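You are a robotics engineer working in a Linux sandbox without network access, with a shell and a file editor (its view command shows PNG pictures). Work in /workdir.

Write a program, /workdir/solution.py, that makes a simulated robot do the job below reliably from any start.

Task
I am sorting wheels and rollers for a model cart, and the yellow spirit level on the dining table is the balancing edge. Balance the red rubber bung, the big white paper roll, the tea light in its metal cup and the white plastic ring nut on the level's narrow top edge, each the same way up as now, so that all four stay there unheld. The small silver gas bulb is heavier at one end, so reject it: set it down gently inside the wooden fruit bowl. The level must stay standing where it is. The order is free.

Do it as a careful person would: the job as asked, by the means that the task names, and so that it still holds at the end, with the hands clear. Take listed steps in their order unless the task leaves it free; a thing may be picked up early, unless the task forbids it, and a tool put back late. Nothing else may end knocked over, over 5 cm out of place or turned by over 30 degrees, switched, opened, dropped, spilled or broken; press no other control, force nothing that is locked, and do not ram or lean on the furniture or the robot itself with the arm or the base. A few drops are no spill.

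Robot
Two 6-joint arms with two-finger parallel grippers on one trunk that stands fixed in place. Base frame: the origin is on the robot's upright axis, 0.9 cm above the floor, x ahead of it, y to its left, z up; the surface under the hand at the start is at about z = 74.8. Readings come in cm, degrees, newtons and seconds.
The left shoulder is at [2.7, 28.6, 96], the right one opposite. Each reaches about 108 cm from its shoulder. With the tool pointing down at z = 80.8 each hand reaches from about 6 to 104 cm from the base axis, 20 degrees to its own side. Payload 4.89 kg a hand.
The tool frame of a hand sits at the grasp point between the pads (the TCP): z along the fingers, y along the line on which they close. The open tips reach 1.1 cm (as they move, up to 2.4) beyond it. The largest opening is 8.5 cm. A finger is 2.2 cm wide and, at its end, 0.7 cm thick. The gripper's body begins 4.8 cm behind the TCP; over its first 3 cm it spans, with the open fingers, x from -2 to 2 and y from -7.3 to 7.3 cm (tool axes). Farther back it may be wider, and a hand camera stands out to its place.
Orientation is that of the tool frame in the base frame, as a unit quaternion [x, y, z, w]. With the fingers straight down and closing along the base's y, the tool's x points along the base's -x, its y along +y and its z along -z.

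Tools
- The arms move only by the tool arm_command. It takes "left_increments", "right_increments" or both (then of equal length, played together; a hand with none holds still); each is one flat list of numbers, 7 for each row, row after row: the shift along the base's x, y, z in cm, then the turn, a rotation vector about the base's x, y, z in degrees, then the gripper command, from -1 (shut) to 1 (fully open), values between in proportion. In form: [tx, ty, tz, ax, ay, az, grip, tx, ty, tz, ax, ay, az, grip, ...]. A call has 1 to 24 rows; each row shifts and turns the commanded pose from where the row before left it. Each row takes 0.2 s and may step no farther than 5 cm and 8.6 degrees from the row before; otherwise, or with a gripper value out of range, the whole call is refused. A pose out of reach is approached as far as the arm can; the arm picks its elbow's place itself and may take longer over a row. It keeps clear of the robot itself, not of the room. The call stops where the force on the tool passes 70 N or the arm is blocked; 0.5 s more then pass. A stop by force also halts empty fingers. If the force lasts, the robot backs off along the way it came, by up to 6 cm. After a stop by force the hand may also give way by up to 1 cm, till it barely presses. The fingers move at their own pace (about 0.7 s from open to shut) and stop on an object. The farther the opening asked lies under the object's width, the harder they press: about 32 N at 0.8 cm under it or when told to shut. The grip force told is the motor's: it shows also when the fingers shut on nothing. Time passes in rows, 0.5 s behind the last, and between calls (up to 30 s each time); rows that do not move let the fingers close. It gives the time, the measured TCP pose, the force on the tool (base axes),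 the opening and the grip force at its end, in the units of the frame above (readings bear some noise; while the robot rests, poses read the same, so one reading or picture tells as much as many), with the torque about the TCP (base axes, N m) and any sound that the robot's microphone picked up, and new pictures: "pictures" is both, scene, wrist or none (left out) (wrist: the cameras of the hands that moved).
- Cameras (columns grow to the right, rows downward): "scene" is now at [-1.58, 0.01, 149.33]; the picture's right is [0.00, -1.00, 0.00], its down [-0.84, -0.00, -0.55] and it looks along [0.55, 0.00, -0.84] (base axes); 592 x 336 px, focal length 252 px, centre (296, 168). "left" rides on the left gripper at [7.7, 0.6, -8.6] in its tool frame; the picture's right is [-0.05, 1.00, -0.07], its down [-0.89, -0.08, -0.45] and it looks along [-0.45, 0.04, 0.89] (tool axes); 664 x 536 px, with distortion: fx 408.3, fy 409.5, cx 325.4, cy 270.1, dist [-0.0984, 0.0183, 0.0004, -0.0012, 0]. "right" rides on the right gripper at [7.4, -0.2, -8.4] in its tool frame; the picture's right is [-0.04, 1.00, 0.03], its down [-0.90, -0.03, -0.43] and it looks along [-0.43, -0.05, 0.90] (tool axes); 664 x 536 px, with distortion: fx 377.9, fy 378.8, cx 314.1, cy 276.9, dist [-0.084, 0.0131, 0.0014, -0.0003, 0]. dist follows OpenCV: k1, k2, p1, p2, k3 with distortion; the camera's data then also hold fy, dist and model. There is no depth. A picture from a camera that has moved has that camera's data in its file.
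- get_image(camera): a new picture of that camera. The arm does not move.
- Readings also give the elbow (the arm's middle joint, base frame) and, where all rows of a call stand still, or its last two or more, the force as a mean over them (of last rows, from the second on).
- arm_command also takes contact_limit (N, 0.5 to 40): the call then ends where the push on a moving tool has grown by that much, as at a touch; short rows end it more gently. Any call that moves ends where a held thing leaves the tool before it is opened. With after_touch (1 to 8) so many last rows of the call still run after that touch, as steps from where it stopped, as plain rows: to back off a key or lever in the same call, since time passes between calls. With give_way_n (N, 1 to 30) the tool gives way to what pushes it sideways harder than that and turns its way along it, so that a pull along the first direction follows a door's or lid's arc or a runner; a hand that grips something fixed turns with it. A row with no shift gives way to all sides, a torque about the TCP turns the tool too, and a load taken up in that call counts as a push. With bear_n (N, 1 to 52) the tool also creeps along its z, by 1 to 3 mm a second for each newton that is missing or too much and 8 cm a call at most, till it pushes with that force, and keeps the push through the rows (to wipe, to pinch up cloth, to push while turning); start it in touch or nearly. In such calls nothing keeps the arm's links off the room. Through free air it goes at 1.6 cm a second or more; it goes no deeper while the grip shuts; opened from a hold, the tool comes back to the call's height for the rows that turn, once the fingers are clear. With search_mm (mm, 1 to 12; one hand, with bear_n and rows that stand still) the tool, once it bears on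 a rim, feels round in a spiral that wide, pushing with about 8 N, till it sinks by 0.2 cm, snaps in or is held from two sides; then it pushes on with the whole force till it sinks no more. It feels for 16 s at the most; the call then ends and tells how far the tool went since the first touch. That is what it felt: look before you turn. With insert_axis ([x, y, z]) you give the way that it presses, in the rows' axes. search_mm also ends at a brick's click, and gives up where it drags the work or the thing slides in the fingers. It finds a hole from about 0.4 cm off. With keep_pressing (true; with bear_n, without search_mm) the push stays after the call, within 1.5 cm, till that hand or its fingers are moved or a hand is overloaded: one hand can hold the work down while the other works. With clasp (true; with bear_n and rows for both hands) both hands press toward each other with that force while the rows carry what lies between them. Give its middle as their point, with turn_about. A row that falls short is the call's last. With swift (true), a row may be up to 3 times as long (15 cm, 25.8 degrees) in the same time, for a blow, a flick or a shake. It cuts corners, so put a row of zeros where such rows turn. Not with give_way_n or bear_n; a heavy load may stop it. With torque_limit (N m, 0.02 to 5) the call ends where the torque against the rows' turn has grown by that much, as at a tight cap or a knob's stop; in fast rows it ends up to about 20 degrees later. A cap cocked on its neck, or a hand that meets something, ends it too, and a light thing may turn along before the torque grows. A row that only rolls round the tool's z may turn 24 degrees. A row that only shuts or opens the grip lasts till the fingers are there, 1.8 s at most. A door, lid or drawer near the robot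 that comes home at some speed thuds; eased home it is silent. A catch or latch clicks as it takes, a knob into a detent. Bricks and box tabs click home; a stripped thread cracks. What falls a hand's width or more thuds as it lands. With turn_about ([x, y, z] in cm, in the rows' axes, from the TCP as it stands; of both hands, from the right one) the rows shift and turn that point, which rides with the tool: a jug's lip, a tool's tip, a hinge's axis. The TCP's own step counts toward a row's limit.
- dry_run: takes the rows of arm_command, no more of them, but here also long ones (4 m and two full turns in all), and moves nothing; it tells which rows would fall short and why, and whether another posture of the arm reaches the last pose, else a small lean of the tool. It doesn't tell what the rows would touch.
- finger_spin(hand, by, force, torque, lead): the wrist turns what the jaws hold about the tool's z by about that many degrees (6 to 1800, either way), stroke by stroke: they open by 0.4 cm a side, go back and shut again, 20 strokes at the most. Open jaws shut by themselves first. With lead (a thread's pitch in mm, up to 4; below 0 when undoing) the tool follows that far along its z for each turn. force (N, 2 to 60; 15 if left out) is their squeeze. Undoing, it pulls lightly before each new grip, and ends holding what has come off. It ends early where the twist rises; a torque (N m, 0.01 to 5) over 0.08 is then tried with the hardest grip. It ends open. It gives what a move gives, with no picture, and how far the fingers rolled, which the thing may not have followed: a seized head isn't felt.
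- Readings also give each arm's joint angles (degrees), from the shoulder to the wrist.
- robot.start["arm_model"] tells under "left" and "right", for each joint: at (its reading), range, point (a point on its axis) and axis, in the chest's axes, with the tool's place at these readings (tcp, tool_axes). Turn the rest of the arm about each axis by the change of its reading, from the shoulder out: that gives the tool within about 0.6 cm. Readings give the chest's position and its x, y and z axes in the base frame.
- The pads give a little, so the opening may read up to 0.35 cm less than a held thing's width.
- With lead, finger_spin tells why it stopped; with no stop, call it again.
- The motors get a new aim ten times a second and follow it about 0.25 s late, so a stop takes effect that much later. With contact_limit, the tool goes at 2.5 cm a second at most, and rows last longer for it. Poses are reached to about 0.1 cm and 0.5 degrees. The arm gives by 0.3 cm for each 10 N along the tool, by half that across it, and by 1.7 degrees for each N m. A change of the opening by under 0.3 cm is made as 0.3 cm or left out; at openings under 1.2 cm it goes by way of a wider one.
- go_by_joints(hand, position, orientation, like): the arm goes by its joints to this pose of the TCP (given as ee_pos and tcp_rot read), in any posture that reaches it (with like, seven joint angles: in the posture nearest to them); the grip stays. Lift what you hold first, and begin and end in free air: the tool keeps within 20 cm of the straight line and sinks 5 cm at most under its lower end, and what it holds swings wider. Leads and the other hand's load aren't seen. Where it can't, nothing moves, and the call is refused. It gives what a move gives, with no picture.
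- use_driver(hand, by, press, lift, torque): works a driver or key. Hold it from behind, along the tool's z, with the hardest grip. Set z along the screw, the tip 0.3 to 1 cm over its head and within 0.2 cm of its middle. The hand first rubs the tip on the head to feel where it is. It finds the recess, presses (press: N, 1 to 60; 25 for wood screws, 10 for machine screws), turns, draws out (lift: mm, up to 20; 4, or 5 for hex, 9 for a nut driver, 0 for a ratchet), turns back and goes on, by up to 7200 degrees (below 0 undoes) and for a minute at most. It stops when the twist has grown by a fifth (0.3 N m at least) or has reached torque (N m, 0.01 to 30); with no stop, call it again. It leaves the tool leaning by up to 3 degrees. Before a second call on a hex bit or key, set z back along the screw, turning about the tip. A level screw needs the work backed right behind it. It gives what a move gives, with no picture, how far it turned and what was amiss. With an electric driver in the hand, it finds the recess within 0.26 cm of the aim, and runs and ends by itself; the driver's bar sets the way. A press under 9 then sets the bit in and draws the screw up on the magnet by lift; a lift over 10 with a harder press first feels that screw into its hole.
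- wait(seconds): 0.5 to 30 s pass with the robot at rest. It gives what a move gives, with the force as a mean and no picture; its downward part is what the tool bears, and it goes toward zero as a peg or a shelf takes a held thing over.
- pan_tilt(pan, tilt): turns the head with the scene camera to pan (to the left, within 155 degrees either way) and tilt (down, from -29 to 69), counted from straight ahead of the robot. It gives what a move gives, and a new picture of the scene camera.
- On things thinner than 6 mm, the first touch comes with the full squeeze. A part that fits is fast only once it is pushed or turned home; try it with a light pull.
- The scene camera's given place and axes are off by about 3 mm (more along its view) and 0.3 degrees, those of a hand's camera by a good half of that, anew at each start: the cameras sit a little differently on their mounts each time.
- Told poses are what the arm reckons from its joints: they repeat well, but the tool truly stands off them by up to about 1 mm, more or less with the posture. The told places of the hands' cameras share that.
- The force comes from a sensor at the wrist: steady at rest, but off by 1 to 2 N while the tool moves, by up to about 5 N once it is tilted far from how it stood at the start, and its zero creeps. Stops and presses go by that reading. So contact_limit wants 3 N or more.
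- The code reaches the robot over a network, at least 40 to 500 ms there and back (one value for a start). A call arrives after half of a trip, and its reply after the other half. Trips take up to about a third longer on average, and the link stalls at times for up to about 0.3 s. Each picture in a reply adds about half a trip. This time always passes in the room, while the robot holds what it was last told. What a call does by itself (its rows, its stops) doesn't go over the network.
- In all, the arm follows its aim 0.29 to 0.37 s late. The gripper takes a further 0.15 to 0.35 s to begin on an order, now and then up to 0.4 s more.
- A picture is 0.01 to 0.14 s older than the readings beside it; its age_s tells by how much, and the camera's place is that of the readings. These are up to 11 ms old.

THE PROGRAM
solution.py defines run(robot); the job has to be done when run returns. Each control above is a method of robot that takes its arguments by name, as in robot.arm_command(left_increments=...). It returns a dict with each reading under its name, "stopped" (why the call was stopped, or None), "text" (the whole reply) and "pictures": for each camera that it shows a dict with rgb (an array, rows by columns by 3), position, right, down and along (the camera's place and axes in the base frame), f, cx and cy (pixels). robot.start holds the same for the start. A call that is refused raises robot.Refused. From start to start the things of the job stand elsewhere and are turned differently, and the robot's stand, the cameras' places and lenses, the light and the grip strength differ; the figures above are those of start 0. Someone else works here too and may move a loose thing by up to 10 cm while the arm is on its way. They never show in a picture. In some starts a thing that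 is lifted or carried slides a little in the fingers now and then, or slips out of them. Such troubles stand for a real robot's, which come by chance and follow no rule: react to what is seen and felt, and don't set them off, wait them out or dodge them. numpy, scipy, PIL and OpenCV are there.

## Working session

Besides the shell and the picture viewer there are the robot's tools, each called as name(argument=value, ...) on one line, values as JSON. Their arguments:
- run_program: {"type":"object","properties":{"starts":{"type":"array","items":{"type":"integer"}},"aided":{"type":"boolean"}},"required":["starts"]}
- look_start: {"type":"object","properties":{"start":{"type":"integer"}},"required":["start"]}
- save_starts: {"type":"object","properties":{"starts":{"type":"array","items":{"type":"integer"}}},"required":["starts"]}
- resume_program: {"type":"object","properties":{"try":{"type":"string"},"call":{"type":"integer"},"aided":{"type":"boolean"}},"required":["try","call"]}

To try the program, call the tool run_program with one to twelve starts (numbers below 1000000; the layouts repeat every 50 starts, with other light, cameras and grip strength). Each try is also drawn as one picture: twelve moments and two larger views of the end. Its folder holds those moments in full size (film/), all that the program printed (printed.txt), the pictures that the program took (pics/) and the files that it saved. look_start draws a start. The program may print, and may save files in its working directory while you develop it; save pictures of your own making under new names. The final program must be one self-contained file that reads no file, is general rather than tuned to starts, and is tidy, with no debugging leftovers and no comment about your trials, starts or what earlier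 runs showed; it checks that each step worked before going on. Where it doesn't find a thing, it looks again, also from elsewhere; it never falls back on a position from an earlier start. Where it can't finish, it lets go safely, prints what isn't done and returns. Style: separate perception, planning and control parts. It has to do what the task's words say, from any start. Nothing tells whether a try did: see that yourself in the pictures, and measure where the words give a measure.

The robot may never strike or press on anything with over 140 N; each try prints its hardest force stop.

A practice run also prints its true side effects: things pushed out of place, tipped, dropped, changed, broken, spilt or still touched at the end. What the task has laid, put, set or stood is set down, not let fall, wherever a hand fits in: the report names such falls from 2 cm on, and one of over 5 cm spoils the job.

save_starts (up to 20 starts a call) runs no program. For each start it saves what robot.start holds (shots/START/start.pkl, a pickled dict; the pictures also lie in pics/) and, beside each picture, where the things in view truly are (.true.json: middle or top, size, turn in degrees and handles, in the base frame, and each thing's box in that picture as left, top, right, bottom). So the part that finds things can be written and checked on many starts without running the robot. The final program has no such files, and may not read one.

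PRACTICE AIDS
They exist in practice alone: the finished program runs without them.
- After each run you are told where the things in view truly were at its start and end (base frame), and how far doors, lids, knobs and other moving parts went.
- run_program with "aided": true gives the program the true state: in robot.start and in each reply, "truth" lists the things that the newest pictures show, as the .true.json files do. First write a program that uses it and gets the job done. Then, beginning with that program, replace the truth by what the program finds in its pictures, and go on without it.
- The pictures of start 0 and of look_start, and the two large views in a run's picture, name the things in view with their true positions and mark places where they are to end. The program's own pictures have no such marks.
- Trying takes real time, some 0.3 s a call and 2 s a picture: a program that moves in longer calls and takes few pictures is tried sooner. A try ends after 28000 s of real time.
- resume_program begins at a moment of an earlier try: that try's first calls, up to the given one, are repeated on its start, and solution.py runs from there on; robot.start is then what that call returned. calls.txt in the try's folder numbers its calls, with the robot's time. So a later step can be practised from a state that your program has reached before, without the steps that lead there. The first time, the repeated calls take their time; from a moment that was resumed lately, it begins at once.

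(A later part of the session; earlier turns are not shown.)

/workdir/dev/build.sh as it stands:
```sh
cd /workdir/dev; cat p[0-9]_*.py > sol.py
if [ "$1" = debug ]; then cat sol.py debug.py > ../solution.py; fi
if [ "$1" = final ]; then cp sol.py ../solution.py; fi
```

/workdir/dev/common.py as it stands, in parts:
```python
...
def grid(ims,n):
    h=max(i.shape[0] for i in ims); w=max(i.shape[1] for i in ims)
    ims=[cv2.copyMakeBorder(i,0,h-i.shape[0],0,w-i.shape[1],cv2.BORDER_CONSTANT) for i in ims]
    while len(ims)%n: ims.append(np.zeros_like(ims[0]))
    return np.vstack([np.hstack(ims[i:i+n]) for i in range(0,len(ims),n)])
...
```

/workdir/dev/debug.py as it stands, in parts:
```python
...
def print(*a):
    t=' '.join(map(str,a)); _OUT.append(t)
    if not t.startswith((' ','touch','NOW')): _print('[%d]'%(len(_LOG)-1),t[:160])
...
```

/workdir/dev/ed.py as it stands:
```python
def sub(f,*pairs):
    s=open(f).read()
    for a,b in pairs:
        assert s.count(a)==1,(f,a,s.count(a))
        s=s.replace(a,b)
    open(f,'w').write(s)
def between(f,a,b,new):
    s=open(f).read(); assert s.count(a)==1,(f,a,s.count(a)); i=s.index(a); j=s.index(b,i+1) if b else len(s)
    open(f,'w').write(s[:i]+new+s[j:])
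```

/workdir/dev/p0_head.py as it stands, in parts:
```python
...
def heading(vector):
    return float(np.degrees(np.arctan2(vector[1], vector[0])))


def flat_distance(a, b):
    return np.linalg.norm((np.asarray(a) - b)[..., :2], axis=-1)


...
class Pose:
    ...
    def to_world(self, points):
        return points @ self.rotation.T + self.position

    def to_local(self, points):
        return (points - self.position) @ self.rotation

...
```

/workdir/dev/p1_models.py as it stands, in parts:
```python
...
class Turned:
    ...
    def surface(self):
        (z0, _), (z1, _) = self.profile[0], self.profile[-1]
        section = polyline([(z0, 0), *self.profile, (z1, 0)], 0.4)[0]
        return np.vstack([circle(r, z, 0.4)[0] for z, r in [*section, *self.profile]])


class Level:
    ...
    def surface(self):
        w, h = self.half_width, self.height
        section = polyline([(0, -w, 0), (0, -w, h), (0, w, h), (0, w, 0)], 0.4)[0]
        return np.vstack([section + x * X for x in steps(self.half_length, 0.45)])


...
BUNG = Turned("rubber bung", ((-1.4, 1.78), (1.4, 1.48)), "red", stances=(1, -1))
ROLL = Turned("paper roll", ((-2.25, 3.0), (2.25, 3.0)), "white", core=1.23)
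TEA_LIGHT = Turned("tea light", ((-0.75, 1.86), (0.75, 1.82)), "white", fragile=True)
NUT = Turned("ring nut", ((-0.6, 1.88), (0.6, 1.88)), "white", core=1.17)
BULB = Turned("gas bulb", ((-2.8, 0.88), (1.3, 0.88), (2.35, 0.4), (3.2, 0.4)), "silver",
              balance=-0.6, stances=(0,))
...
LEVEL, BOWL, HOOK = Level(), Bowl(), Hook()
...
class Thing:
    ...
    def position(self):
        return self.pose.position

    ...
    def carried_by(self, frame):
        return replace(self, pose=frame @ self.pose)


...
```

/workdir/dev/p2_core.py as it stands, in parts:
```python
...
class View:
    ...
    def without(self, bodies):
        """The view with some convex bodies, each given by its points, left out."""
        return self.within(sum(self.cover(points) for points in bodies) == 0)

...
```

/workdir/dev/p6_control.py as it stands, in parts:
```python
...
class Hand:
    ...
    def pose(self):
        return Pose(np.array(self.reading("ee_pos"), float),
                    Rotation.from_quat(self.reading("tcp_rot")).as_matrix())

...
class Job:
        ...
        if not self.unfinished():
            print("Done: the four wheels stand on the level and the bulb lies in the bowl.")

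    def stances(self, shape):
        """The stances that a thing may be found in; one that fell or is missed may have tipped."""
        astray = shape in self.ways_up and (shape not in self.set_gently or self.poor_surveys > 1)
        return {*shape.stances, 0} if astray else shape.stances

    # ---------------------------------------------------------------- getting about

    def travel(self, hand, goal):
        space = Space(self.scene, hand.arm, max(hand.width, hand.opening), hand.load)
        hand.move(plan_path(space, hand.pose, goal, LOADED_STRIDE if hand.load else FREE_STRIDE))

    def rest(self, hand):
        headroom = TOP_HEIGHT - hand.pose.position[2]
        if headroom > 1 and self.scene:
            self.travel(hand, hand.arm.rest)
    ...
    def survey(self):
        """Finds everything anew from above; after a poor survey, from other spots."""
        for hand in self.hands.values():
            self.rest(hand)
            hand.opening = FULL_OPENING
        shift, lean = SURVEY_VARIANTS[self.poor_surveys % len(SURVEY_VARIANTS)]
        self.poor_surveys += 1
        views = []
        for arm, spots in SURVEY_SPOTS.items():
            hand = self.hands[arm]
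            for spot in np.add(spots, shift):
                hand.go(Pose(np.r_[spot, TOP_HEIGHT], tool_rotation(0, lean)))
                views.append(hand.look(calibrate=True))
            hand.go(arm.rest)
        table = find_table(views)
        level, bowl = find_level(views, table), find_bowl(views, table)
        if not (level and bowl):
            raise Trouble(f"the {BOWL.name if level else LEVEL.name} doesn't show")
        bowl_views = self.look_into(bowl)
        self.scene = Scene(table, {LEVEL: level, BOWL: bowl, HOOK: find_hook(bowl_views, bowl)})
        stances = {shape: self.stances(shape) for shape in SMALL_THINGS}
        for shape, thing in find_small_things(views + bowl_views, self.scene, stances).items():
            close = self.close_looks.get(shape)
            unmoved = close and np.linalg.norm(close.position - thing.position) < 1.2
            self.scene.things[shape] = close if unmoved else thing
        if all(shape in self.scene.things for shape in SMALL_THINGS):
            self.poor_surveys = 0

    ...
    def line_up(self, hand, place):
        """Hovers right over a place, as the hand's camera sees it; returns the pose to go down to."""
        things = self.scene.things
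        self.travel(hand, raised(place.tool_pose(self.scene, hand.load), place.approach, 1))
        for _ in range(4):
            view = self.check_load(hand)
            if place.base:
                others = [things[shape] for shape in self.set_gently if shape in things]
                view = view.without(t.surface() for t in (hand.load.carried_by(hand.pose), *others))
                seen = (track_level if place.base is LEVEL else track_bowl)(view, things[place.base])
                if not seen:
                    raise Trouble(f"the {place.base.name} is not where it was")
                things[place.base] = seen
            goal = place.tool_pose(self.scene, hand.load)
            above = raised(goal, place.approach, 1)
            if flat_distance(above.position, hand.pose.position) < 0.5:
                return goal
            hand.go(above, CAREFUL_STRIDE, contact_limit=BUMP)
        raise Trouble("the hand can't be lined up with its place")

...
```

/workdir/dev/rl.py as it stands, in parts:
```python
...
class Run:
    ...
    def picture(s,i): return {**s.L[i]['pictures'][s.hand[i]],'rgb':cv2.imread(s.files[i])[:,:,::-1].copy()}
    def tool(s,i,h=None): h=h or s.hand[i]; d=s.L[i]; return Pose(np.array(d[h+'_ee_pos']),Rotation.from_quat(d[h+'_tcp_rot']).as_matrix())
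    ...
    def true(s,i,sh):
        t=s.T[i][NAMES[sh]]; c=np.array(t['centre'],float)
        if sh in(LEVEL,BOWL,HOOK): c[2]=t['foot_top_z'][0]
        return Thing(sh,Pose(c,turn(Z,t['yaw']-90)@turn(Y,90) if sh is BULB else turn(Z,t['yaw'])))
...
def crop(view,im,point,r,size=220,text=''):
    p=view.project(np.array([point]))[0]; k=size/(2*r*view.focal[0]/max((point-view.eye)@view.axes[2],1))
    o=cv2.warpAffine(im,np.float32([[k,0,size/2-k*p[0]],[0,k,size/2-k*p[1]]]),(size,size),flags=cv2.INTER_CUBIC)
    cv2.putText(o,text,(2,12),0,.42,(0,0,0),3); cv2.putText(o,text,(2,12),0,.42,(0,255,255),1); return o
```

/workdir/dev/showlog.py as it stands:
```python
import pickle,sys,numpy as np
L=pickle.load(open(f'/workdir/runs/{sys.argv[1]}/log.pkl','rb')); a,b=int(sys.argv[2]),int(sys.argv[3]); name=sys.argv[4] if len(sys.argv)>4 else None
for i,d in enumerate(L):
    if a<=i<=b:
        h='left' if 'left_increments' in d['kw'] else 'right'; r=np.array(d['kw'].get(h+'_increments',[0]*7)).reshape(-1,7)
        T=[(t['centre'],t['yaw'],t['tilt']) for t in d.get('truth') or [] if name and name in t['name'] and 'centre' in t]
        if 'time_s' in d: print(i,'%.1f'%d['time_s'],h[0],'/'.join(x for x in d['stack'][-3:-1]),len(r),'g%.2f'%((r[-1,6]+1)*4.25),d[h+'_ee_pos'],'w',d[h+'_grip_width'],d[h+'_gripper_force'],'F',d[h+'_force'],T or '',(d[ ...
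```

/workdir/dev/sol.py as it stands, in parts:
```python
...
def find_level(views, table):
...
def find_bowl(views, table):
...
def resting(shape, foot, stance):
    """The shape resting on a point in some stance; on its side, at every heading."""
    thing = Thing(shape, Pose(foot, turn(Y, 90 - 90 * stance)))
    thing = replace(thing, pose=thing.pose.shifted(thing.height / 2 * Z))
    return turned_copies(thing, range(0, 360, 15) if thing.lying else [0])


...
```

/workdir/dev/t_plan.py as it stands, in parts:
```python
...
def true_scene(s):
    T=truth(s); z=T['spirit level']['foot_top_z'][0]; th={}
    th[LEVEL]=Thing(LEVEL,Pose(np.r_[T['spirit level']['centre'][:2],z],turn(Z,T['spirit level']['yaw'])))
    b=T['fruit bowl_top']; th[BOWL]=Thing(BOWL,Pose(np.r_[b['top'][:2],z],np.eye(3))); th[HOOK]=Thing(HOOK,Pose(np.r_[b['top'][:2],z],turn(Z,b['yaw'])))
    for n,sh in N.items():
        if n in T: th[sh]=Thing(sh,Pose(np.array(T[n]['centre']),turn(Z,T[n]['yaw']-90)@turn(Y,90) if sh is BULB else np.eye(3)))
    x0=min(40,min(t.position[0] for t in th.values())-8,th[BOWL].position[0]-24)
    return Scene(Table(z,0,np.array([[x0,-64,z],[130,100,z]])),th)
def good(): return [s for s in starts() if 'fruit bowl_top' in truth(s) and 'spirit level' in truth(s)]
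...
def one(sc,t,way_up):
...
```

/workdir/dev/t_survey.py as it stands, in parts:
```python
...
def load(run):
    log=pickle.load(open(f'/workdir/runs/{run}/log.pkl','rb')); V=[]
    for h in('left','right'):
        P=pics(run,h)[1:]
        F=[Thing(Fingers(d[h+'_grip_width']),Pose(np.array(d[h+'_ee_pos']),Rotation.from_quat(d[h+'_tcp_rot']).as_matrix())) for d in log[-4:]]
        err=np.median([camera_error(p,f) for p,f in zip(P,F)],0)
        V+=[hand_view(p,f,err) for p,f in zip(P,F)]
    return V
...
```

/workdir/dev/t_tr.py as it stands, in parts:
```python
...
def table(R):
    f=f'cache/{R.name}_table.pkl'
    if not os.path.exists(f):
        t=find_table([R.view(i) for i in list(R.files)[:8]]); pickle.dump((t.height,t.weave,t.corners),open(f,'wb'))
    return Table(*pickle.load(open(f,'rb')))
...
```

```bash
cd /workdir/dev; python3 - <<'E'
from ed import *
sub('p6_control.py',('''        level, bowl = find_level(views, table), find_bowl(views, table)
''','''        level = find_level([view.without(self.bodies_set_down()) for view in views], table)
        bowl = find_bowl(views, table)
'''),
('''                others = [things[shape] for shape in self.set_gently if shape in things]
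                view = view.without(t.surface() for t in (hand.load.carried_by(hand.pose), *others))
''','''                view = view.without([hand.load.carried_by(hand.pose).surface(), *self.bodies_set_down()])
'''),
('''    # ---------------------------------------------------------------- getting about
''','''    def bodies_set_down(self):
        return [thing.surface() for thing in map(self.close_looks.get, self.set_gently) if thing]

    # ---------------------------------------------------------------- getting about
'''))
E
sh build.sh debug; cat > t_tail.py <<'E'
from t_plan import *
def free_spot(sc,sh,rng):
    pts=np.vstack([t.surface() for s,t in sc.things.items() if s is not sh and s is not HOOK]); lv=sc.things[LEVEL]
    while 1:
        p=sc.things[sh].position; q=lv.pose.to_world(X*np.clip(lv.pose.to_local(p)[0],-18,18)); p=p+(q-p)*rng.uniform(0,1.2)+rng.normal(0,3,3); p[2]=sc.table.height
        if flat_distance(pts,p).min()>np.hypot(sh.radius,sh.length/2): return p
def go(s):
    rng=np.random.default_rng(s); out=f'{s}: '
    for case in sys.argv[1:]:
        sc=true_scene(s)
        if case=='bulb':
            while 1:
                t=resting(BULB,sc.things[BOWL].position+np.r_[rng.uniform(-8,8,2),1.2],0)[rng.integers(24)]
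                if flat_distance(t.surface(),sc.things[BOWL].position).max()<9.3 and cKDTree(t.surface()).query(sc.things[HOOK].surface())[0].min()>.3: break
            out+='r%.1f'%flat_distance(t.position,sc.things[BOWL].position); w=0
        else:
            sh={'roll':ROLL,'bung':BUNG,'tea':TEA_LIGHT}[case[:-1]]; w=1
            T=resting(sh,free_spot(sc,sh,rng),0 if case[-1]=='0' else -1); t=T[rng.integers(len(T))]
            out+=' %s a%.0f d%.0f'%(t.position[:2].round(),heading(t.axis),sc.things[LEVEL].pose.to_local(t.position)[1])
        sc.things[t.shape]=t; r=one(sc,t,w); out+=r
        if t.stance==-1 and 'c' in r.split()[2]: out+=one(sc,sc.things[t.shape],w)
    return out
if __name__=='__main__':
    from multiprocessing import Pool
    O=Pool(2).map(go,good())
    for o in O[:int(os.environ.get('N',20))]: print(o)
    print('fail',sum(o.count('NOPLAN')+o.count('!!!') for o in O),'of',len(O)*len(sys.argv[1:]))
E
time python3 t_tail.py bulb bulb; time python3 t_tail.py roll0 bung0; N=10 python3 t_tail.py bung-
```

```text
0: r4.3| gas bulb NOPLAN r3.4| gas bulb NOPLAN 
1: r7.2| gas bulb NOPLAN r5.4| gas bulb NOPLAN 
2: r5.0| gas bulb NOPLAN r6.7| gas bulb NOPLAN 
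3: r1.1| gas bulb NOPLAN r7.2| gas bulb NOPLAN 
4: r5.2| gas bulb NOPLAN r6.0| gas bulb NOPLAN 
5: r6.9| gas bulb NOPLAN r2.4| bulb l c8.7 l10 1.1 1.0 1.9 h12 t0/0 
6: r2.6| gas bulb NOPLAN r3.5| gas bulb NOPLAN 
7: r6.7| gas bulb NOPLAN r5.4| gas bulb NOPLAN 
8: r2.0| gas bulb NOPLAN r6.3| gas bulb NOPLAN 
9: r6.8| gas bulb NOPLAN r5.6| gas bulb NOPLAN 
10: r5.6| gas bulb NOPLAN r5.8| gas bulb NOPLAN 
11: r5.9| gas bulb NOPLAN r2.1| gas bulb NOPLAN 
12: r5.7| gas bulb NOPLAN r5.1| gas bulb NOPLAN 
13: r7.4| gas bulb NOPLAN r6.1| gas bulb NOPLAN 
14: r5.7| gas bulb NOPLAN r6.2| gas bulb NOPLAN 
15: r5.9| gas bulb NOPLAN r7.1| gas bulb NOPLAN 
16: r3.1| gas bulb NOPLAN r5.9| gas bulb NOPLAN 
17: r5.0| gas bulb NOPLAN r2.2| gas bulb NOPLAN 
18: r3.8| gas bulb NOPLAN r2.5| gas bulb NOPLAN 
19: r5.7| gas bulb NOPLAN r6.9| gas bulb NOPLAN 
fail 75 of 76
0:  [ 66. -11.] a135 d-10| roll r c6.3 l-40 11.6 4.0 7.1 h8 t0/0  [44. 10.] a-60 d-33| bung r c5.7 l50 14.0 2.6 3.7 h8 t0/0 
1:  [ 68. -10.] a-135 d6| roll l c6.7 l60 5.7 1.9 3.9 h9 t0/0  [42. 14.] a-165 d34| bung l c5.9 l40 6.4 2.6 2.4 h8 t0/0 
2:  [ 57. -35.] a120 d-7| roll r c5.7 l60 8.7 3.1 7.3 h9 t0/0  [63. -1.] a-150 d-5| bung r c8.5 l-40 7.4 2.0 3.7 h8 t0/0 
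3:  [53. 13.] a0 d-18| roll r c5.4 l40 3.6 2.0 7.7 h8 t0/0  [53.  8.] a30 d-17| bung r c8.6 l30 7.6 0.3 4.4 h7 t0/0 
4:  [ 77. -17.] a105 d5| paper roll NOPLAN  [78.  3.] a-120 d4| rubber bung NOPLAN 
5:  [61. -4.] a0 d-11| roll r c5.5 l30 10.0 2.6 7.9 h8 t0/0  [73.  4.] a15 d-1| rubber bung NOPLAN 
6:  [52. -6.] a-150 d-22| roll l c5.4 l-40 4.9 2.4 7.1 h8 t0/0  [68. -1.] a-75 d-6| bung l c6.6 l30 3.7 0.4 5.1 h7 t0/0 
7:  [63. -7.] a45 d7| roll r c11.2 l30 8.4 2.6 7.9 h8 t0/0  [57. -4.] a-75 d13| rubber bung NOPLAN 
8:  [60. -6.] a0 d-16| roll r c5.3 l40 7.4 2.5 7.4 h8 t0/0  [ 65. -11.] a-45 d-13| bung r c5.3 l40 14.2 2.8 3.8 h8 t0/0 
9:  [44. -6.] a-120 d-21| roll r c5.2 l-40 6.8 2.8 5.7 h8 t0/0  [59.  2.] a0 d-6| bung r c11.5 l30 8.4 0.3 4.7 h7 t0/0 
10:  [58.  7.] a0 d-12| roll r c5.6 l30 7.0 2.6 8.0 h8 t0/0  [ 64. -11.] a150 d-5| bung r c8.0 l-40 7.5 2.0 5.3 h8 t0/0 
11:  [57.  2.] a165 d-7| roll r c5.1 l50 6.7 2.5 7.3 h9 t0/0  [67.  6.] a45 d5| rubber bung NOPLAN 
12:  [ 64. -10.] a-165 d-14| roll r c5.3 l-40 13.2 2.6 5.5 h8 t0/0  [71. -4.] a120 d-7| bung r c7.1 l50 7.2 2.6 4.8 h8 t0/0 
13:  [ 70. -12.] a60 d-9| roll r c8.1 l-30 4.7 3.9 6.9 h8 t0/0  [86.  8.] a15 d9| rubber bung NOPLAN 
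14:  [ 56. -21.] a-165 d-18| roll r c5.3 l-40 8.2 2.9 5.8 h8 t0/0  [ 60. -12.] a165 d-14| bung r c5.8 l30 4.7 0.4 4.7 h7 t0/0 
15:  [65. -1.] a-120 d-12| roll l c5.1 l-40 8.6 2.8 2.3 h8 t0/0  [75. 21.] a150 d-2| rubber bung NOPLAN 
16:  [73. 10.] a0 d-6| paper roll NOPLAN  [ 73. -15.] a-150 d-3| rubber bung NOPLAN 
17:  [41. -8.] a15 d-24| roll r c5.4 l50 8.9 2.5 7.9 h9 t0/0  [41. 18.] a0 d-30| bung r c5.5 l40 8.1 2.4 6.0 h8 t0/0 
18:  [ 64. -17.] a-15 d-8| roll r c7.1 l30 13.7 2.6 6.0 h8 t0/0  [62. 15.] a-15 d-9| bung r c6.8 l30 2.9 0.3 4.3 h7 t0/0 
19:  [ 66. -20.] a150 d-6| roll r c5.2 l50 5.5 2.1 7.2 h9 t0/0  [67. 10.] a105 d-3| rubber bung NOPLAN 
fail 16 of 76
0:  [63.  2.] a0 d-14| bung l c6.3 l-40 3.5 3.2 4.6 h3 t2/0 
1:  [64.  0.] a0 d11| bung r c5.5 l50 7.9 2.9 4.8 h4 t2/0 
2:  [45. -3.] a0 d-23| bung r c4.8 l50 14.0 5.9 5.6 h4 t2/0 
3:  [42. 13.] a0 d-29| bung l c5.9 l50 14.3 5.8 5.4 h4 t2/0 
4:  [67.  7.] a0 d-6| bung r c5.3 l50 6.8 3.1 5.7 h4 t3/0 
5:  [69. -3.] a0 d-4| bung r c14.9 l-30 7.6 1.2 3.8 h3 t2/0 
6:  [75. -5.] a0 d1| bung l c6.8 l-40 3.7 2.0 4.3 h3 t2/0 
7:  [46. -4.] a0 d24| bung r c4.8 l50 6.0 5.9 7.1 h4 t2/0 
8:  [ 67. -16.] a0 d-10| bung r c5.0 l50 8.4 4.9 5.4 h4 t2/0 
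9:  [60. -1.] a0 d-6| bung r c7.4 l-40 7.7 2.4 4.8 h3 t2/0 
fail 0 of 38
real	0m1.854s
user	0m3.236s
sys	0m0.092s

real	0m14.270s
user	0m26.471s
sys	0m0.088s
```

run_program(starts=[27,30,35,36,37,50,51,52,53,54,55,56], aided=true)

```text
start 27: the program ran to its end; ended at 345 s after 159 calls; force stops 0; side effects: none; picture: runs/014_start27/film.png
truly, at the start (base frame, cm): rubber bung middle [61.6, 11.2, 76.6], turned -138.0 degrees; spirit level middle [71.5, -3.5, 77.8], turned -77.0 degrees; new tag roll middle [39.7, 12.1, 77.5], turned 156.0 degrees; tea light middle [71.7, -36.3, 76.0], turned 7.0 degrees; tap back nut middle [54.8, -4.4, 75.8], turned 144.0 degrees; gas bulb middle [52.6, 19.6, 76.1], turned 32.0 degrees; fruit bowl top [52.7, 41.2, 76.4], turned -161.0 degrees; fruit bowl middle [52.7, 41.2, 93.6], turned -161.0 degrees; comb middle [85.0, 18.8, 75.5], turned 34.0 degrees; lip balm middle [98.1, -27.6, 76.7], turned -57.0 degrees
truly, at the end (base frame, cm): rubber bung middle [67.3, 14.2, 81.8], turned 134.0 degrees; spirit level middle [71.5, -3.5, 77.8], turned -77.0 degrees; new tag roll middle [73.1, -9.9, 82.7], turned 159.0 degrees; tea light middle [75.8, -21.4, 81.2], turned 11.0 degrees; tap back nut middle [70.1, 2.4, 81.0], turned 148.0 degrees; gas bulb middle [54.9, 38.0, 77.3], turned 10.0 degrees; fruit bowl top [52.7, 41.2, 76.4], turned -161.0 degrees
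[159] Done: the four wheels stand on the level and the bulb lies in the bowl.

start 30: the program ran to its end; ended at 487 s after 225 calls; force stops 0; side effects: rubber bung tipped; picture: runs/014_start30/film.png
truly, at the start (base frame, cm): rubber bung middle [34.5, 8.6, 76.8], turned 128.0 degrees; spirit level middle [71.9, -8.2, 78.0], turned -87.0 degrees; new tag roll middle [44.5, -9.1, 77.6], turned -179.0 degrees; tea light middle [63.8, -5.8, 76.1], turned -27.0 degrees; tap back nut middle [46.1, -36.9, 76.0], turned 53.0 degrees; gas bulb middle [53.7, 20.5, 76.3], turned -69.0 degrees; fruit bowl top [52.7, 49.5, 76.6], turned 64.0 degrees; fruit bowl middle [52.7, 49.5, 93.7], turned 64.0 degrees; comb middle [84.3, 9.5, 75.7], turned -74.0 degrees
truly, at the end (base frame, cm): rubber bung middle [66.1, -13.3, 77.0], turned 178.0 degrees; spirit level middle [71.9, -8.2, 78.0], turned -87.0 degrees; new tag roll middle [72.2, -14.5, 82.8], turned -176.0 degrees; tea light middle [71.4, -1.8, 81.3], turned 36.0 degrees; tap back nut middle [73.0, -26.3, 81.2], turned 56.0 degrees; gas bulb middle [50.5, 45.9, 77.5], turned -170.0 degrees; fruit bowl top [52.7, 49.5, 76.6], turned 64.0 degrees
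[113] Looking again: rubber bung: stopped in row 8 (left hand): the held thing left the tool
[157] Looking again: rubber bung: stopped in row 24 (right hand): the held thing left the tool
[225] Not done: the rubber bung has not been balanced on the level.

start 35: the program ran to its end; ended at 1120 s after 556 calls; force stops 0; side effects: none; picture: runs/014_start35/film.png
truly, at the start (base frame, cm): rubber bung middle [40.0, -7.9, 77.3], turned -91.0 degrees; spirit level middle [74.7, -24.3, 78.5], turned -96.0 degrees; new tag roll middle [49.8, -32.7, 78.2], turned 82.0 degrees; tea light middle [46.7, -43.8, 76.7], turned 161.0 degrees; tap back nut middle [38.2, -47.5, 76.5], turned 38.0 degrees; gas bulb middle [54.4, -0.6, 76.8], turned -11.0 degrees; fruit bowl top [78.6, 29.6, 77.1], turned -73.0 degrees; comb middle [88.8, -5.1, 76.2], turned -40.0 degrees; fruit bowl middle [78.6, 29.6, 94.3], turned -73.0 degrees
truly, at the end (base frame, cm): rubber bung middle [40.0, -7.9, 77.3], turned -91.0 degrees; spirit level middle [74.7, -24.3, 78.5], turned -96.0 degrees; new tag roll middle [49.8, -32.7, 78.2], turned 82.0 degrees; tea light middle [46.7, -43.8, 76.7], turned 161.0 degrees; tap back nut middle [38.2, -47.5, 76.5], turned 38.0 degrees; gas bulb middle [54.4, -0.6, 76.8], turned -11.0 degrees; fruit bowl top [78.6, 29.6, 77.1], turned -73.0 degrees
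[25] Looking again: the left arm fell short
[48] Looking again: the left arm fell short
[71] Looking again: the left arm fell short
[94] Looking again: the left arm fell short
[117] Looking again: the left arm fell short
[140] Looking again: the left arm fell short
[163] Looking again: the left arm fell short
[186] Looking again: the left arm fell short
[209] Looking again: the left arm fell short
[232] Looking again: the left arm fell short
[255] Looking again: the left arm fell short
[278] Looking again: the left arm fell short
[301] Looking again: the left arm fell short
[324] Looking again: the left arm fell short
[347] Looking again: the left arm fell short
[370] Looking again: the left arm fell short
[393] Looking again: the left arm fell short
[416] Looking again: the left arm fell short
[439] Looking again: the left arm fell short
[462] Looking again: the left arm fell short
[485] Looking again: the left arm fell short
[508] Looking again: the left arm fell short
[531] Looking again: the left arm fell short
[554] Looking again: the left arm fell short
[556] Not done: the gas bulb has not been set down in the bowl.
[556] Not done: the ring nut has not been balanced on the level.
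[556] Not done: the tea light has not been balanced on the level.
[556] Not done: the rubber bung has not been balanced on the level.
[556] Not done: the paper roll has not been balanced on the level.

start 36: the program ran to its end; ended at 345 s after 157 calls; force stops 0; side effects: none; picture: runs/014_start36/film.png
truly, at the start (base frame, cm): rubber bung middle [62.0, 2.1, 76.6], turned 121.0 degrees; spirit level middle [66.6, -26.9, 77.8], turned 91.0 degrees; new tag roll middle [41.0, -10.3, 77.4], turned -20.0 degrees; tea light middle [39.4, -34.9, 75.9], turned -20.0 degrees; tap back nut middle [52.0, -16.7, 75.8], turned -114.0 degrees; gas bulb middle [47.6, 9.4, 76.1], turned 163.0 degrees; fruit bowl top [50.3, 41.1, 76.4], turned 62.0 degrees; fruit bowl middle [50.3, 41.1, 93.5], turned 62.0 degrees; comb middle [86.2, 12.9, 75.5], turned 14.0 degrees; lip balm middle [89.3, -29.7, 76.7], turned -69.0 degrees
truly, at the end (base frame, cm): rubber bung middle [66.3, -8.7, 81.8], turned 122.0 degrees; spirit level middle [66.6, -26.9, 77.8], turned 91.0 degrees; new tag roll middle [67.1, -45.2, 82.6], turned -21.0 degrees; tea light middle [66.7, -33.2, 81.1], turned -20.0 degrees; tap back nut middle [66.5, -20.9, 81.0], turned -112.0 degrees; gas bulb middle [52.1, 37.6, 77.2], turned -170.0 degrees; fruit bowl top [50.3, 41.1, 76.4], turned 62.0 degrees
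[157] Done: the four wheels stand on the level and the bulb lies in the bowl.

start 37: the program ran to its end; ended at 449 s after 193 calls; force stops 0; side effects: none; picture: runs/014_start37/film.png
truly, at the start (base frame, cm): rubber bung middle [44.7, -14.9, 77.5], turned 157.0 degrees; spirit level middle [69.1, -16.3, 78.7], turned -95.0 degrees; new tag roll middle [33.6, -10.7, 78.4], turned -139.0 degrees; tea light middle [49.2, -19.2, 76.9], turned -1.0 degrees; tap back nut middle [58.6, -51.2, 76.7], turned 51.0 degrees; gas bulb middle [40.8, 14.9, 77.0], turned -64.0 degrees; fruit bowl top [69.8, 35.3, 77.3], turned -74.0 degrees; fruit bowl middle [69.8, 35.3, 94.5], turned -74.0 degrees; comb middle [86.8, 9.2, 76.4], turned -17.0 degrees
truly, at the end (base frame, cm): rubber bung middle [69.7, -10.0, 82.7], turned 152.0 degrees; spirit level middle [69.1, -16.3, 78.7], turned -95.0 degrees; new tag roll middle [70.7, 1.8, 83.6], turned -145.0 degrees; tea light middle [68.4, -22.4, 82.1], turned -36.0 degrees; tap back nut middle [67.6, -34.3, 81.9], turned 46.0 degrees; gas bulb middle [68.0, 39.1, 78.2], turned -10.0 degrees; fruit bowl top [69.8, 35.3, 77.3], turned -74.0 degrees
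[39] Looking again: gas bulb: stopped in row 17 (left hand): the held thing left the tool
[193] Done: the four wheels stand on the level and the bulb lies in the bowl.

start 50: the program ran to its end; ended at 345 s after 151 calls; force stops 0; side effects: none; picture: runs/014_start50/film.png
truly, at the start (base frame, cm): rubber bung middle [47.0, 12.3, 76.2], turned 60.0 degrees; spirit level middle [75.6, -17.9, 77.4], turned -95.0 degrees; new tag roll middle [58.2, -7.9, 77.0], turned -50.0 degrees; tea light middle [70.8, -4.8, 75.5], turned 79.0 degrees; tap back nut middle [55.7, -59.4, 75.4], turned 172.0 degrees; gas bulb middle [67.7, 9.3, 75.7], turned -175.0 degrees; fruit bowl top [77.8, 35.4, 76.0], turned -78.0 degrees; fruit bowl middle [77.8, 35.4, 93.1], turned -78.0 degrees; lip balm middle [96.1, -47.0, 76.3], turned -110.0 degrees
truly, at the end (base frame, cm): rubber bung middle [76.1, -11.7, 81.4], turned 55.0 degrees; spirit level middle [75.6, -17.9, 77.4], turned -95.0 degrees; new tag roll middle [75.0, -24.2, 82.2], turned -54.0 degrees; tea light middle [77.0, 0.1, 80.7], turned 164.0 degrees; tap back nut middle [74.1, -36.0, 80.6], turned 167.0 degrees; gas bulb middle [73.9, 35.7, 76.9], turned 70.0 degrees; fruit bowl top [77.8, 35.4, 76.0], turned -78.0 degrees
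[151] Done: the four wheels stand on the level and the bulb lies in the bowl.

start 51: the program ran to its end; ended at 412 s after 168 calls; force stops 0; side effects: none; picture: runs/014_start51/film.png
truly, at the start (base frame, cm): rubber bung middle [40.6, 13.1, 77.0], turned -6.0 degrees; spirit level middle [73.2, -27.5, 78.2], turned 87.0 degrees; new tag roll middle [62.1, -7.2, 77.9], turned -10.0 degrees; tea light middle [46.8, -12.1, 76.4], turned -40.0 degrees; tap back nut middle [54.3, -33.3, 76.2], turned 85.0 degrees; gas bulb middle [61.1, 8.6, 76.5], turned 115.0 degrees; fruit bowl top [72.8, 32.3, 76.8], turned -40.0 degrees; fruit bowl middle [72.8, 32.3, 94.0], turned -40.0 degrees; lip balm middle [92.8, -47.1, 77.1], turned -100.0 degrees
truly, at the end (base frame, cm): rubber bung middle [73.5, -21.3, 82.2], turned -9.0 degrees; spirit level middle [73.1, -27.5, 78.2], turned 87.0 degrees; new tag roll middle [72.1, -45.7, 83.1], turned -13.0 degrees; tea light middle [74.2, -9.5, 81.6], turned -43.0 degrees; tap back nut middle [72.7, -33.9, 81.4], turned 83.0 degrees; gas bulb middle [69.2, 30.6, 77.7], turned 110.0 degrees; fruit bowl top [72.8, 32.3, 76.8], turned -40.0 degrees
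[168] Done: the four wheels stand on the level and the bulb lies in the bowl.

start 52: the program ran to its end; ended at 476 s after 204 calls; force stops 0; side effects: none; picture: runs/014_start52/film.png
truly, at the start (base frame, cm): rubber bung middle [36.5, -0.2, 76.9], turned -177.0 degrees; spirit level middle [67.0, -14.9, 78.1], turned -97.0 degrees; new tag roll middle [56.1, -34.4, 77.8], turned 133.0 degrees; tea light middle [41.5, -16.2, 76.3], turned 33.0 degrees; tap back nut middle [64.8, -43.2, 76.1], turned -11.0 degrees; gas bulb middle [39.7, 23.6, 76.4], turned -178.0 degrees; fruit bowl top [71.6, 33.5, 76.7], turned -59.0 degrees; fruit bowl middle [71.6, 33.5, 93.9], turned -59.0 degrees; comb middle [84.1, 9.9, 75.8], turned -59.0 degrees; lip balm middle [88.1, -38.4, 77.0], turned -48.0 degrees; memory stick middle [91.5, -42.3, 76.0], turned 17.0 degrees
truly, at the end (base frame, cm): rubber bung middle [67.7, -8.6, 82.1], turned -174.0 degrees; spirit level middle [67.0, -14.9, 78.1], turned -97.0 degrees; new tag roll middle [69.0, 2.9, 83.0], turned -165.0 degrees; tea light middle [66.3, -21.5, 81.5], turned 37.0 degrees; tap back nut middle [64.8, -33.0, 81.3], turned -23.0 degrees; gas bulb middle [67.7, 33.8, 77.6], turned 70.0 degrees; fruit bowl top [71.6, 33.5, 76.7], turned -59.0 degrees
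[136] Looking again: paper roll: stopped in row 16 (right hand): the held thing left the tool
[204] Done: the four wheels stand on the level and the bulb lies in the bowl.

start 53: the program ran to its end; ended at 355 s after 155 calls; force stops 0; side effects: none; picture: runs/014_start53/film.png
truly, at the start (base frame, cm): rubber bung middle [46.9, 13.0, 76.4], turned -74.0 degrees; spirit level middle [69.3, -13.5, 77.6], turned -93.0 degrees; new tag roll middle [59.2, 13.0, 77.3], turned 136.0 degrees; tea light middle [63.0, -32.6, 75.8], turned 129.0 degrees; tap back nut middle [58.8, -50.3, 75.6], turned -62.0 degrees; gas bulb middle [67.3, 15.9, 75.9], turned -6.0 degrees; fruit bowl top [71.1, 41.2, 76.2], turned -61.0 degrees; fruit bowl middle [71.1, 41.2, 93.4], turned -61.0 degrees; comb middle [88.1, 15.1, 75.3], turned -52.0 degrees
truly, at the end (base frame, cm): rubber bung middle [70.2, 4.6, 81.6], turned -78.0 degrees; spirit level middle [69.3, -13.5, 77.6], turned -93.0 degrees; new tag roll middle [69.7, -7.1, 82.5], turned 132.0 degrees; tea light middle [68.9, -19.7, 81.0], turned -143.0 degrees; tap back nut middle [68.4, -31.6, 80.8], turned -65.0 degrees; gas bulb middle [67.2, 41.1, 77.1], turned 69.0 degrees; fruit bowl top [71.1, 41.2, 76.2], turned -61.0 degrees
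[155] Done: the four wheels stand on the level and the bulb lies in the bowl.

start 54: the program ran to its end; ended at 384 s after 158 calls; force stops 0; side effects: none; picture: runs/014_start54/film.png
truly, at the start (base frame, cm): rubber bung middle [50.5, 19.7, 77.7], turned -43.0 degrees; spirit level middle [72.0, -12.5, 78.9], turned -95.0 degrees; new tag roll middle [61.4, -15.0, 78.5], turned 56.0 degrees; tea light middle [42.6, -16.2, 77.0], turned -2.0 degrees; tap back nut middle [46.8, -30.6, 76.9], turned -162.0 degrees; gas bulb middle [44.4, 28.7, 77.2], turned 158.0 degrees; fruit bowl top [73.9, 35.5, 77.5], turned -49.0 degrees; fruit bowl middle [73.9, 35.5, 94.6], turned -49.0 degrees
truly, at the end (base frame, cm): rubber bung middle [73.7, 5.7, 82.9], turned -38.0 degrees; spirit level middle [72.0, -12.5, 78.9], turned -95.0 degrees; new tag roll middle [72.6, -6.1, 83.7], turned 21.0 degrees; tea light middle [71.4, -19.0, 82.2], turned 3.0 degrees; tap back nut middle [70.2, -30.7, 82.1], turned -158.0 degrees; gas bulb middle [70.6, 33.9, 78.3], turned -70.0 degrees; fruit bowl top [73.9, 35.5, 77.5], turned -49.0 degrees
[158] Done: the four wheels stand on the level and the bulb lies in the bowl.

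start 55: the program ran to its end; ended at 538 s after 237 calls; force stops 0; side effects: tap back nut tipped; picture: runs/014_start55/film.png
truly, at the start (base frame, cm): rubber bung middle [73.1, 10.2, 77.1], turned 131.0 degrees; spirit level middle [70.9, -20.9, 78.3], turned -96.0 degrees; new tag roll middle [59.9, -2.6, 78.0], turned 86.0 degrees; tea light middle [49.2, -41.6, 76.5], turned 45.0 degrees; tap back nut middle [37.8, -39.6, 76.3], turned 124.0 degrees; gas bulb middle [65.9, 9.7, 76.6], turned 167.0 degrees; fruit bowl top [77.5, 31.4, 76.9], turned -44.0 degrees; fruit bowl middle [77.5, 31.4, 94.1], turned -44.0 degrees; lip balm middle [93.8, -44.3, 77.2], turned -80.0 degrees
truly, at the end (base frame, cm): rubber bung middle [72.7, -2.9, 82.3], turned 135.0 degrees; spirit level middle [70.9, -20.9, 78.3], turned -96.0 degrees; new tag roll middle [71.6, -14.7, 83.2], turned 91.0 degrees; tea light middle [69.1, -39.1, 81.7], turned 49.0 degrees; tap back nut middle [70.3, -27.1, 81.5], turned -96.0 degrees; gas bulb middle [74.0, 29.1, 77.8], turned 110.0 degrees; fruit bowl top [77.5, 31.4, 76.9], turned -44.0 degrees
[60] Looking again: ring nut: stopped in row 14 (right hand): the held thing left the tool
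[92] Looking again: ring nut: it doesn't rest where and as it did
[237] Done: the four wheels stand on the level and the bulb lies in the bowl.

start 56: the program ran to its end; ended at 349 s after 158 calls; force stops 0; side effects: none; picture: runs/014_start56/film.png
truly, at the start (base frame, cm): rubber bung middle [61.8, 13.9, 76.3], turned -16.0 degrees; spirit level middle [69.8, -29.6, 77.5], turned -99.0 degrees; new tag roll middle [48.5, -5.7, 77.2], turned 37.0 degrees; tea light middle [40.2, -32.1, 75.7], turned -30.0 degrees; tap back nut middle [48.5, -25.3, 75.5], turned -123.0 degrees; gas bulb middle [66.6, 6.1, 75.8], turned -48.0 degrees; fruit bowl top [77.2, 36.2, 76.1], turned -46.0 degrees; fruit bowl middle [77.2, 36.2, 93.3], turned -46.0 degrees
truly, at the end (base frame, cm): rubber bung middle [72.9, -11.6, 81.5], turned -16.0 degrees; spirit level middle [69.8, -29.6, 77.5], turned -99.0 degrees; new tag roll middle [67.0, -47.2, 82.4], turned 37.0 degrees; tea light middle [68.8, -35.6, 80.9], turned -30.0 degrees; tap back nut middle [71.0, -23.3, 80.7], turned -122.0 degrees; gas bulb middle [73.6, 34.5, 77.0], turned -70.0 degrees; fruit bowl top [77.2, 36.2, 76.1], turned -46.0 degrees
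[158] Done: the four wheels stand on the level and the bulb lies in the bowl.
```

```bash
cd /workdir/dev; python3 slips.py '014*'; python3 showlog.py 014_start35 22 26; python3 - <<'E'
import pickle
L=pickle.load(open('/workdir/runs/014_start35/log.pkl','rb')); print(L[25]['text'][:900])
E
python3 showlog.py 014_start55 58 62 nut;  python3 showlog.py 014_start55 89 93 nut; grep -A2 "\[59\] plan_path" ../runs/014_start55/out.txt; python3 showlog.py 014_start30 155 160 bung; grep -E "\[15[0-9]\] plan_path|bung" ../runs/014_start30/out.txt | tail -9
```

```text
014_start30 113 rubber bung travel from h2.9 hand to h5.5 rows 20 in row 8  -> h-1.0 tilt 96 moved 9
     slide 014_start30 156 rubber bung travel -0.8 tilt 48
014_start30 157 rubber bung travel from h1.7 hand to h10.5 rows 24 in row 24 -> h-1.1 tilt 96 moved 16
     slide 014_start37 38 gas bulb travel -0.5 tilt 7
014_start37 39 gas bulb travel from h9.4 hand to h15.2 rows 24 in row 17 -> h-0.3 tilt 126 moved 7
014_start52 136 new tag roll travel from h4.0 hand to h6.8 rows 24 in row 16 -> h0.0 tilt 0 moved 24
     slide 014_start53 125 new tag roll travel -0.3 tilt 0
     slide 014_start53 127 new tag roll _lower2 -0.5 tilt 0
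014_start55 60 tap back nut travel from h2.0 hand to h9.9 rows 17 in row 14 -> h0.0 tilt 180 moved 24
22 43.4 l go/move 9 g8.50 [35.94, 45.03, 122.07] w 8.53 0.0 F [0.1, 0.3, -0.2]  
23 48.5 l go/move 15 g8.50 [74.8, 19.88, 120.82] w 8.53 0.1 F [-0.2, 0.8, -0.3]  
24 49.5 l look_into/look 1 g8.50 [74.79, 19.89, 120.82] w 8.53 0.1 F [0.0, 0.6, 0.0]  
25 51.3 l go/move 21 g8.50 [75.01, 22.54, 120.84] w 8.53 0.1 F [-0.3, 0.0, -1.3]  
26 52.4 l go/move 1 g8.50 [74.99, 22.53, 120.82] w 8.53 0.1 F [-0.7, 0.0, -0.9]  
time_s: 51.3
left_ee_pos: [75.01, 22.54, 120.84]
left_tcp_rot: [0.537, 0.806, 0.185, -0.164]
left_force: [-0.3, 0.0, -1.3]
left_moment: [0.11, 0.02, 0.0]
left_grip_width: 8.53
left_gripper_force: 0.1
left_joint angles: [13.7, 53.3, 0.0, 1.4, 43.5, 116.5, -51.0]
left_elbow: [38.98, 33.3, 121.38]
left hand out of reach, approached as far as the arm can: row 4 (row 4: joint 3 at its end (1 is at the shoulder); short by 0.8 cm and 6.0 degrees)
right_ee_pos: [35.98, -44.93, 122.05]
right_tcp_rot: [-0.001, 1.0, -0.004, 0.002]
right_force: [0.1, -0.1, 0.9]
right_moment: [0.03, 0.01, 0.01]
right_grip_width: 8.53
right_gripper_force: 0.0
right_joint angles: [-31.8, -28.4, 0.0, 99.3, 71.3, 90.2, -31.9]
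right_elbow: [-10.79, -30.81, 133.39]
left joints allow a turn about the tool's z of: [120.0, -220.0]
chest position: [-0.01, 0.01, 95.99]
chest axes: [[1.0, 0.0, 0.0], [0.0, 1.0, 0.0], [0.0, 0.0, 1
58 143.3 r go/move 3 g2.86 [37.98, -39.19, 80.5] w 3.29 18.6 F [-0.1, -0.5, -0.4] [([37.8, -39.6, 78.4], 120.0, 0)] 
59 144.3 r check_load/look 1 g2.86 [37.97, -39.18, 80.48] w 3.29 18.6 F [-0.4, -0.7, -0.7] [([37.8, -39.6, 78.3], 120.0, 0)] 
60 147.9 r travel/move 17 g2.86 [63.06, -37.98, 85.58] w 2.89 0.1 F [-0.3, 0.1, 0.0] [([61.6, -36.2, 76.3], -106.0, 180)] stopped in row 14 (right hand): the held thing left the tool; the commanded pose is now the measured one
61 148.9 r check_load/look 1 g2.86 [63.06, -37.98, 85.6] w 2.89 0.1 F [-0.4, 0.3, -0.1] [([61.6, -36.2, 76.3], -106.0, 180)] 
62 151.2 r release/set_opening 4 g4.29 [63.06, -37.98, 85.6] w 4.29 0.0 F [-0.5, -0.1, -0.3] [([61.6, -36.2, 76.3], -106.0, 180)] 
89 218.1 r travel/move 13 g6.16 [61.7, -36.15, 89.33] w 6.22 0.1 F [-0.2, -0.6, -0.4] [([61.6, -36.2, 76.3], -106.0, 180)] 
90 219.1 r find_again/look 1 g6.16 [61.69, -36.15, 89.33] w 6.22 0.1 F [-0.6, -0.5, -0.5] [([61.6, -36.2, 76.3], -106.0, 180)] 
91 224.6 r transfer/reach_around 22 g6.16 [61.7, -36.17, 80.57] w 6.22 0.0 F [-0.7, -0.2, 0.0] [([56.1, -29.5, 76.3], -107.0, 180)] 
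92 225.6 r find_again/look 1 g6.16 [61.7, -36.17, 80.58] w 6.22 0.0 F [-0.2, -0.4, -0.1] [([56.1, -29.5, 76.3], -107.0, 180)] 
93 227.8 r release/set_opening 4 g7.62 [61.7, -36.17, 80.58] w 7.7 0.1 F [-0.4, -0.5, 0.0] [([56.1, -29.5, 76.3], -107.0, 180)] 
  [59] plan_path: load n17 z 5 6 7 8 8 9 10 10 10 (0.1s)
Looking again: ring nut: stopped in row 14 (right hand): the held thing left the tool
  [61] track_load: None (0.0s)
155 320.8 r check_load/look 1 g2.66 [45.25, 8.55, 81.88] w 3.04 16.1 F [1.0, 0.7, -1.7] [([43.7, 8.6, 80.7], 81.0, 96)] 
156 326.5 r travel/move 24 g2.66 [55.55, -1.24, 81.85] w 3.04 16.3 F [-0.5, -0.1, -0.1] [([55.8, -1.2, 79.9], -23.0, 48)] 
157 331.8 r travel/move 24 g2.66 [67.44, -12.7, 85.94] w 2.6 0.1 F [4.5, 1.0, 3.2] [([66.1, -13.3, 77.0], 178.0, 96)] stopped in row 24 (right hand): the held thing left the tool; the commanded pose is now the measured one
158 332.7 r check_load/look 1 g2.66 [67.45, -12.7, 85.95] w 2.6 0.1 F [4.7, 1.3, 3.5] [([66.1, -13.3, 77.0], 178.0, 96)] 
159 334.5 r release/set_opening 4 g4.00 [67.45, -12.71, 85.95] w 4.0 0.1 F [4.9, 1.0, 3.5] [([66.1, -13.3, 77.0], 178.0, 96)] 
160 338.4 r recover/back_off 16 g4.00 [67.6, -16.56, 90.87] w 4.0 0.0 F [4.1, 1.0, 3.5] [([66.1, -13.3, 77.0], 178.0, 96)] 
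  [146] track: rubber bung e[ 0.69 -0.01  0.23]  sc0.53 tilt 90/96 (0.1s)
  [155] track_load: moved [0. 0. 0.] rubber bung e[ 0.7  -0.04  0.22]  sc0.44 tilt 90/96 w3.04 (0.0s)
  [155] plan_path: load n52 z 6 6 6 6 6 6 6 6 6 6 6 6 6 6 6 6 6 6 6 6 6 6 6 9 10 10 (0.1s)
Looking again: rubber bung: stopped in row 24 (right hand): the held thing left the tool
      rubber bung e[ 0.02 -0.16  0.18]  sc0.72 tilt 90/96 (10.9s)
  [200] plan_transfer: rubber bung NO PLAN (0.0s)
      rubber bung e[ 0.01 -0.14  0.18]  sc0.71 tilt 90/96 (10.8s)
  [223] plan_transfer: rubber bung NO PLAN (0.0s)
Not done: the rubber bung has not been balanced on the level.
```

```bash
cd /workdir/dev; cat > z.py <<'E'
from rl import *
ims=[]
for n in('014_start55','011_start15'):
    R=Run(n); k=0
    for i in R.files:
        if 'tap back nut' not in R.T[i]: continue
        t=R.true(i,NUT); T=R.T[i]['tap back nut']
        if np.linalg.norm(t.position-R.tool(i).position)<6 and k<6:
            v=R.view(i); im=R.picture(i)['rgb'][:,:,::-1].copy(); k+=1
            ims.append(crop(v,im,t.position,2.6,330,'%s %d tilt %d yaw %d'%(n[9:],i,T['tilt'],T['yaw'])))
cv2.imwrite('/tmp/a.png',grid(ims,4))
E
python3 z.py
```

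```text
(no output)
```

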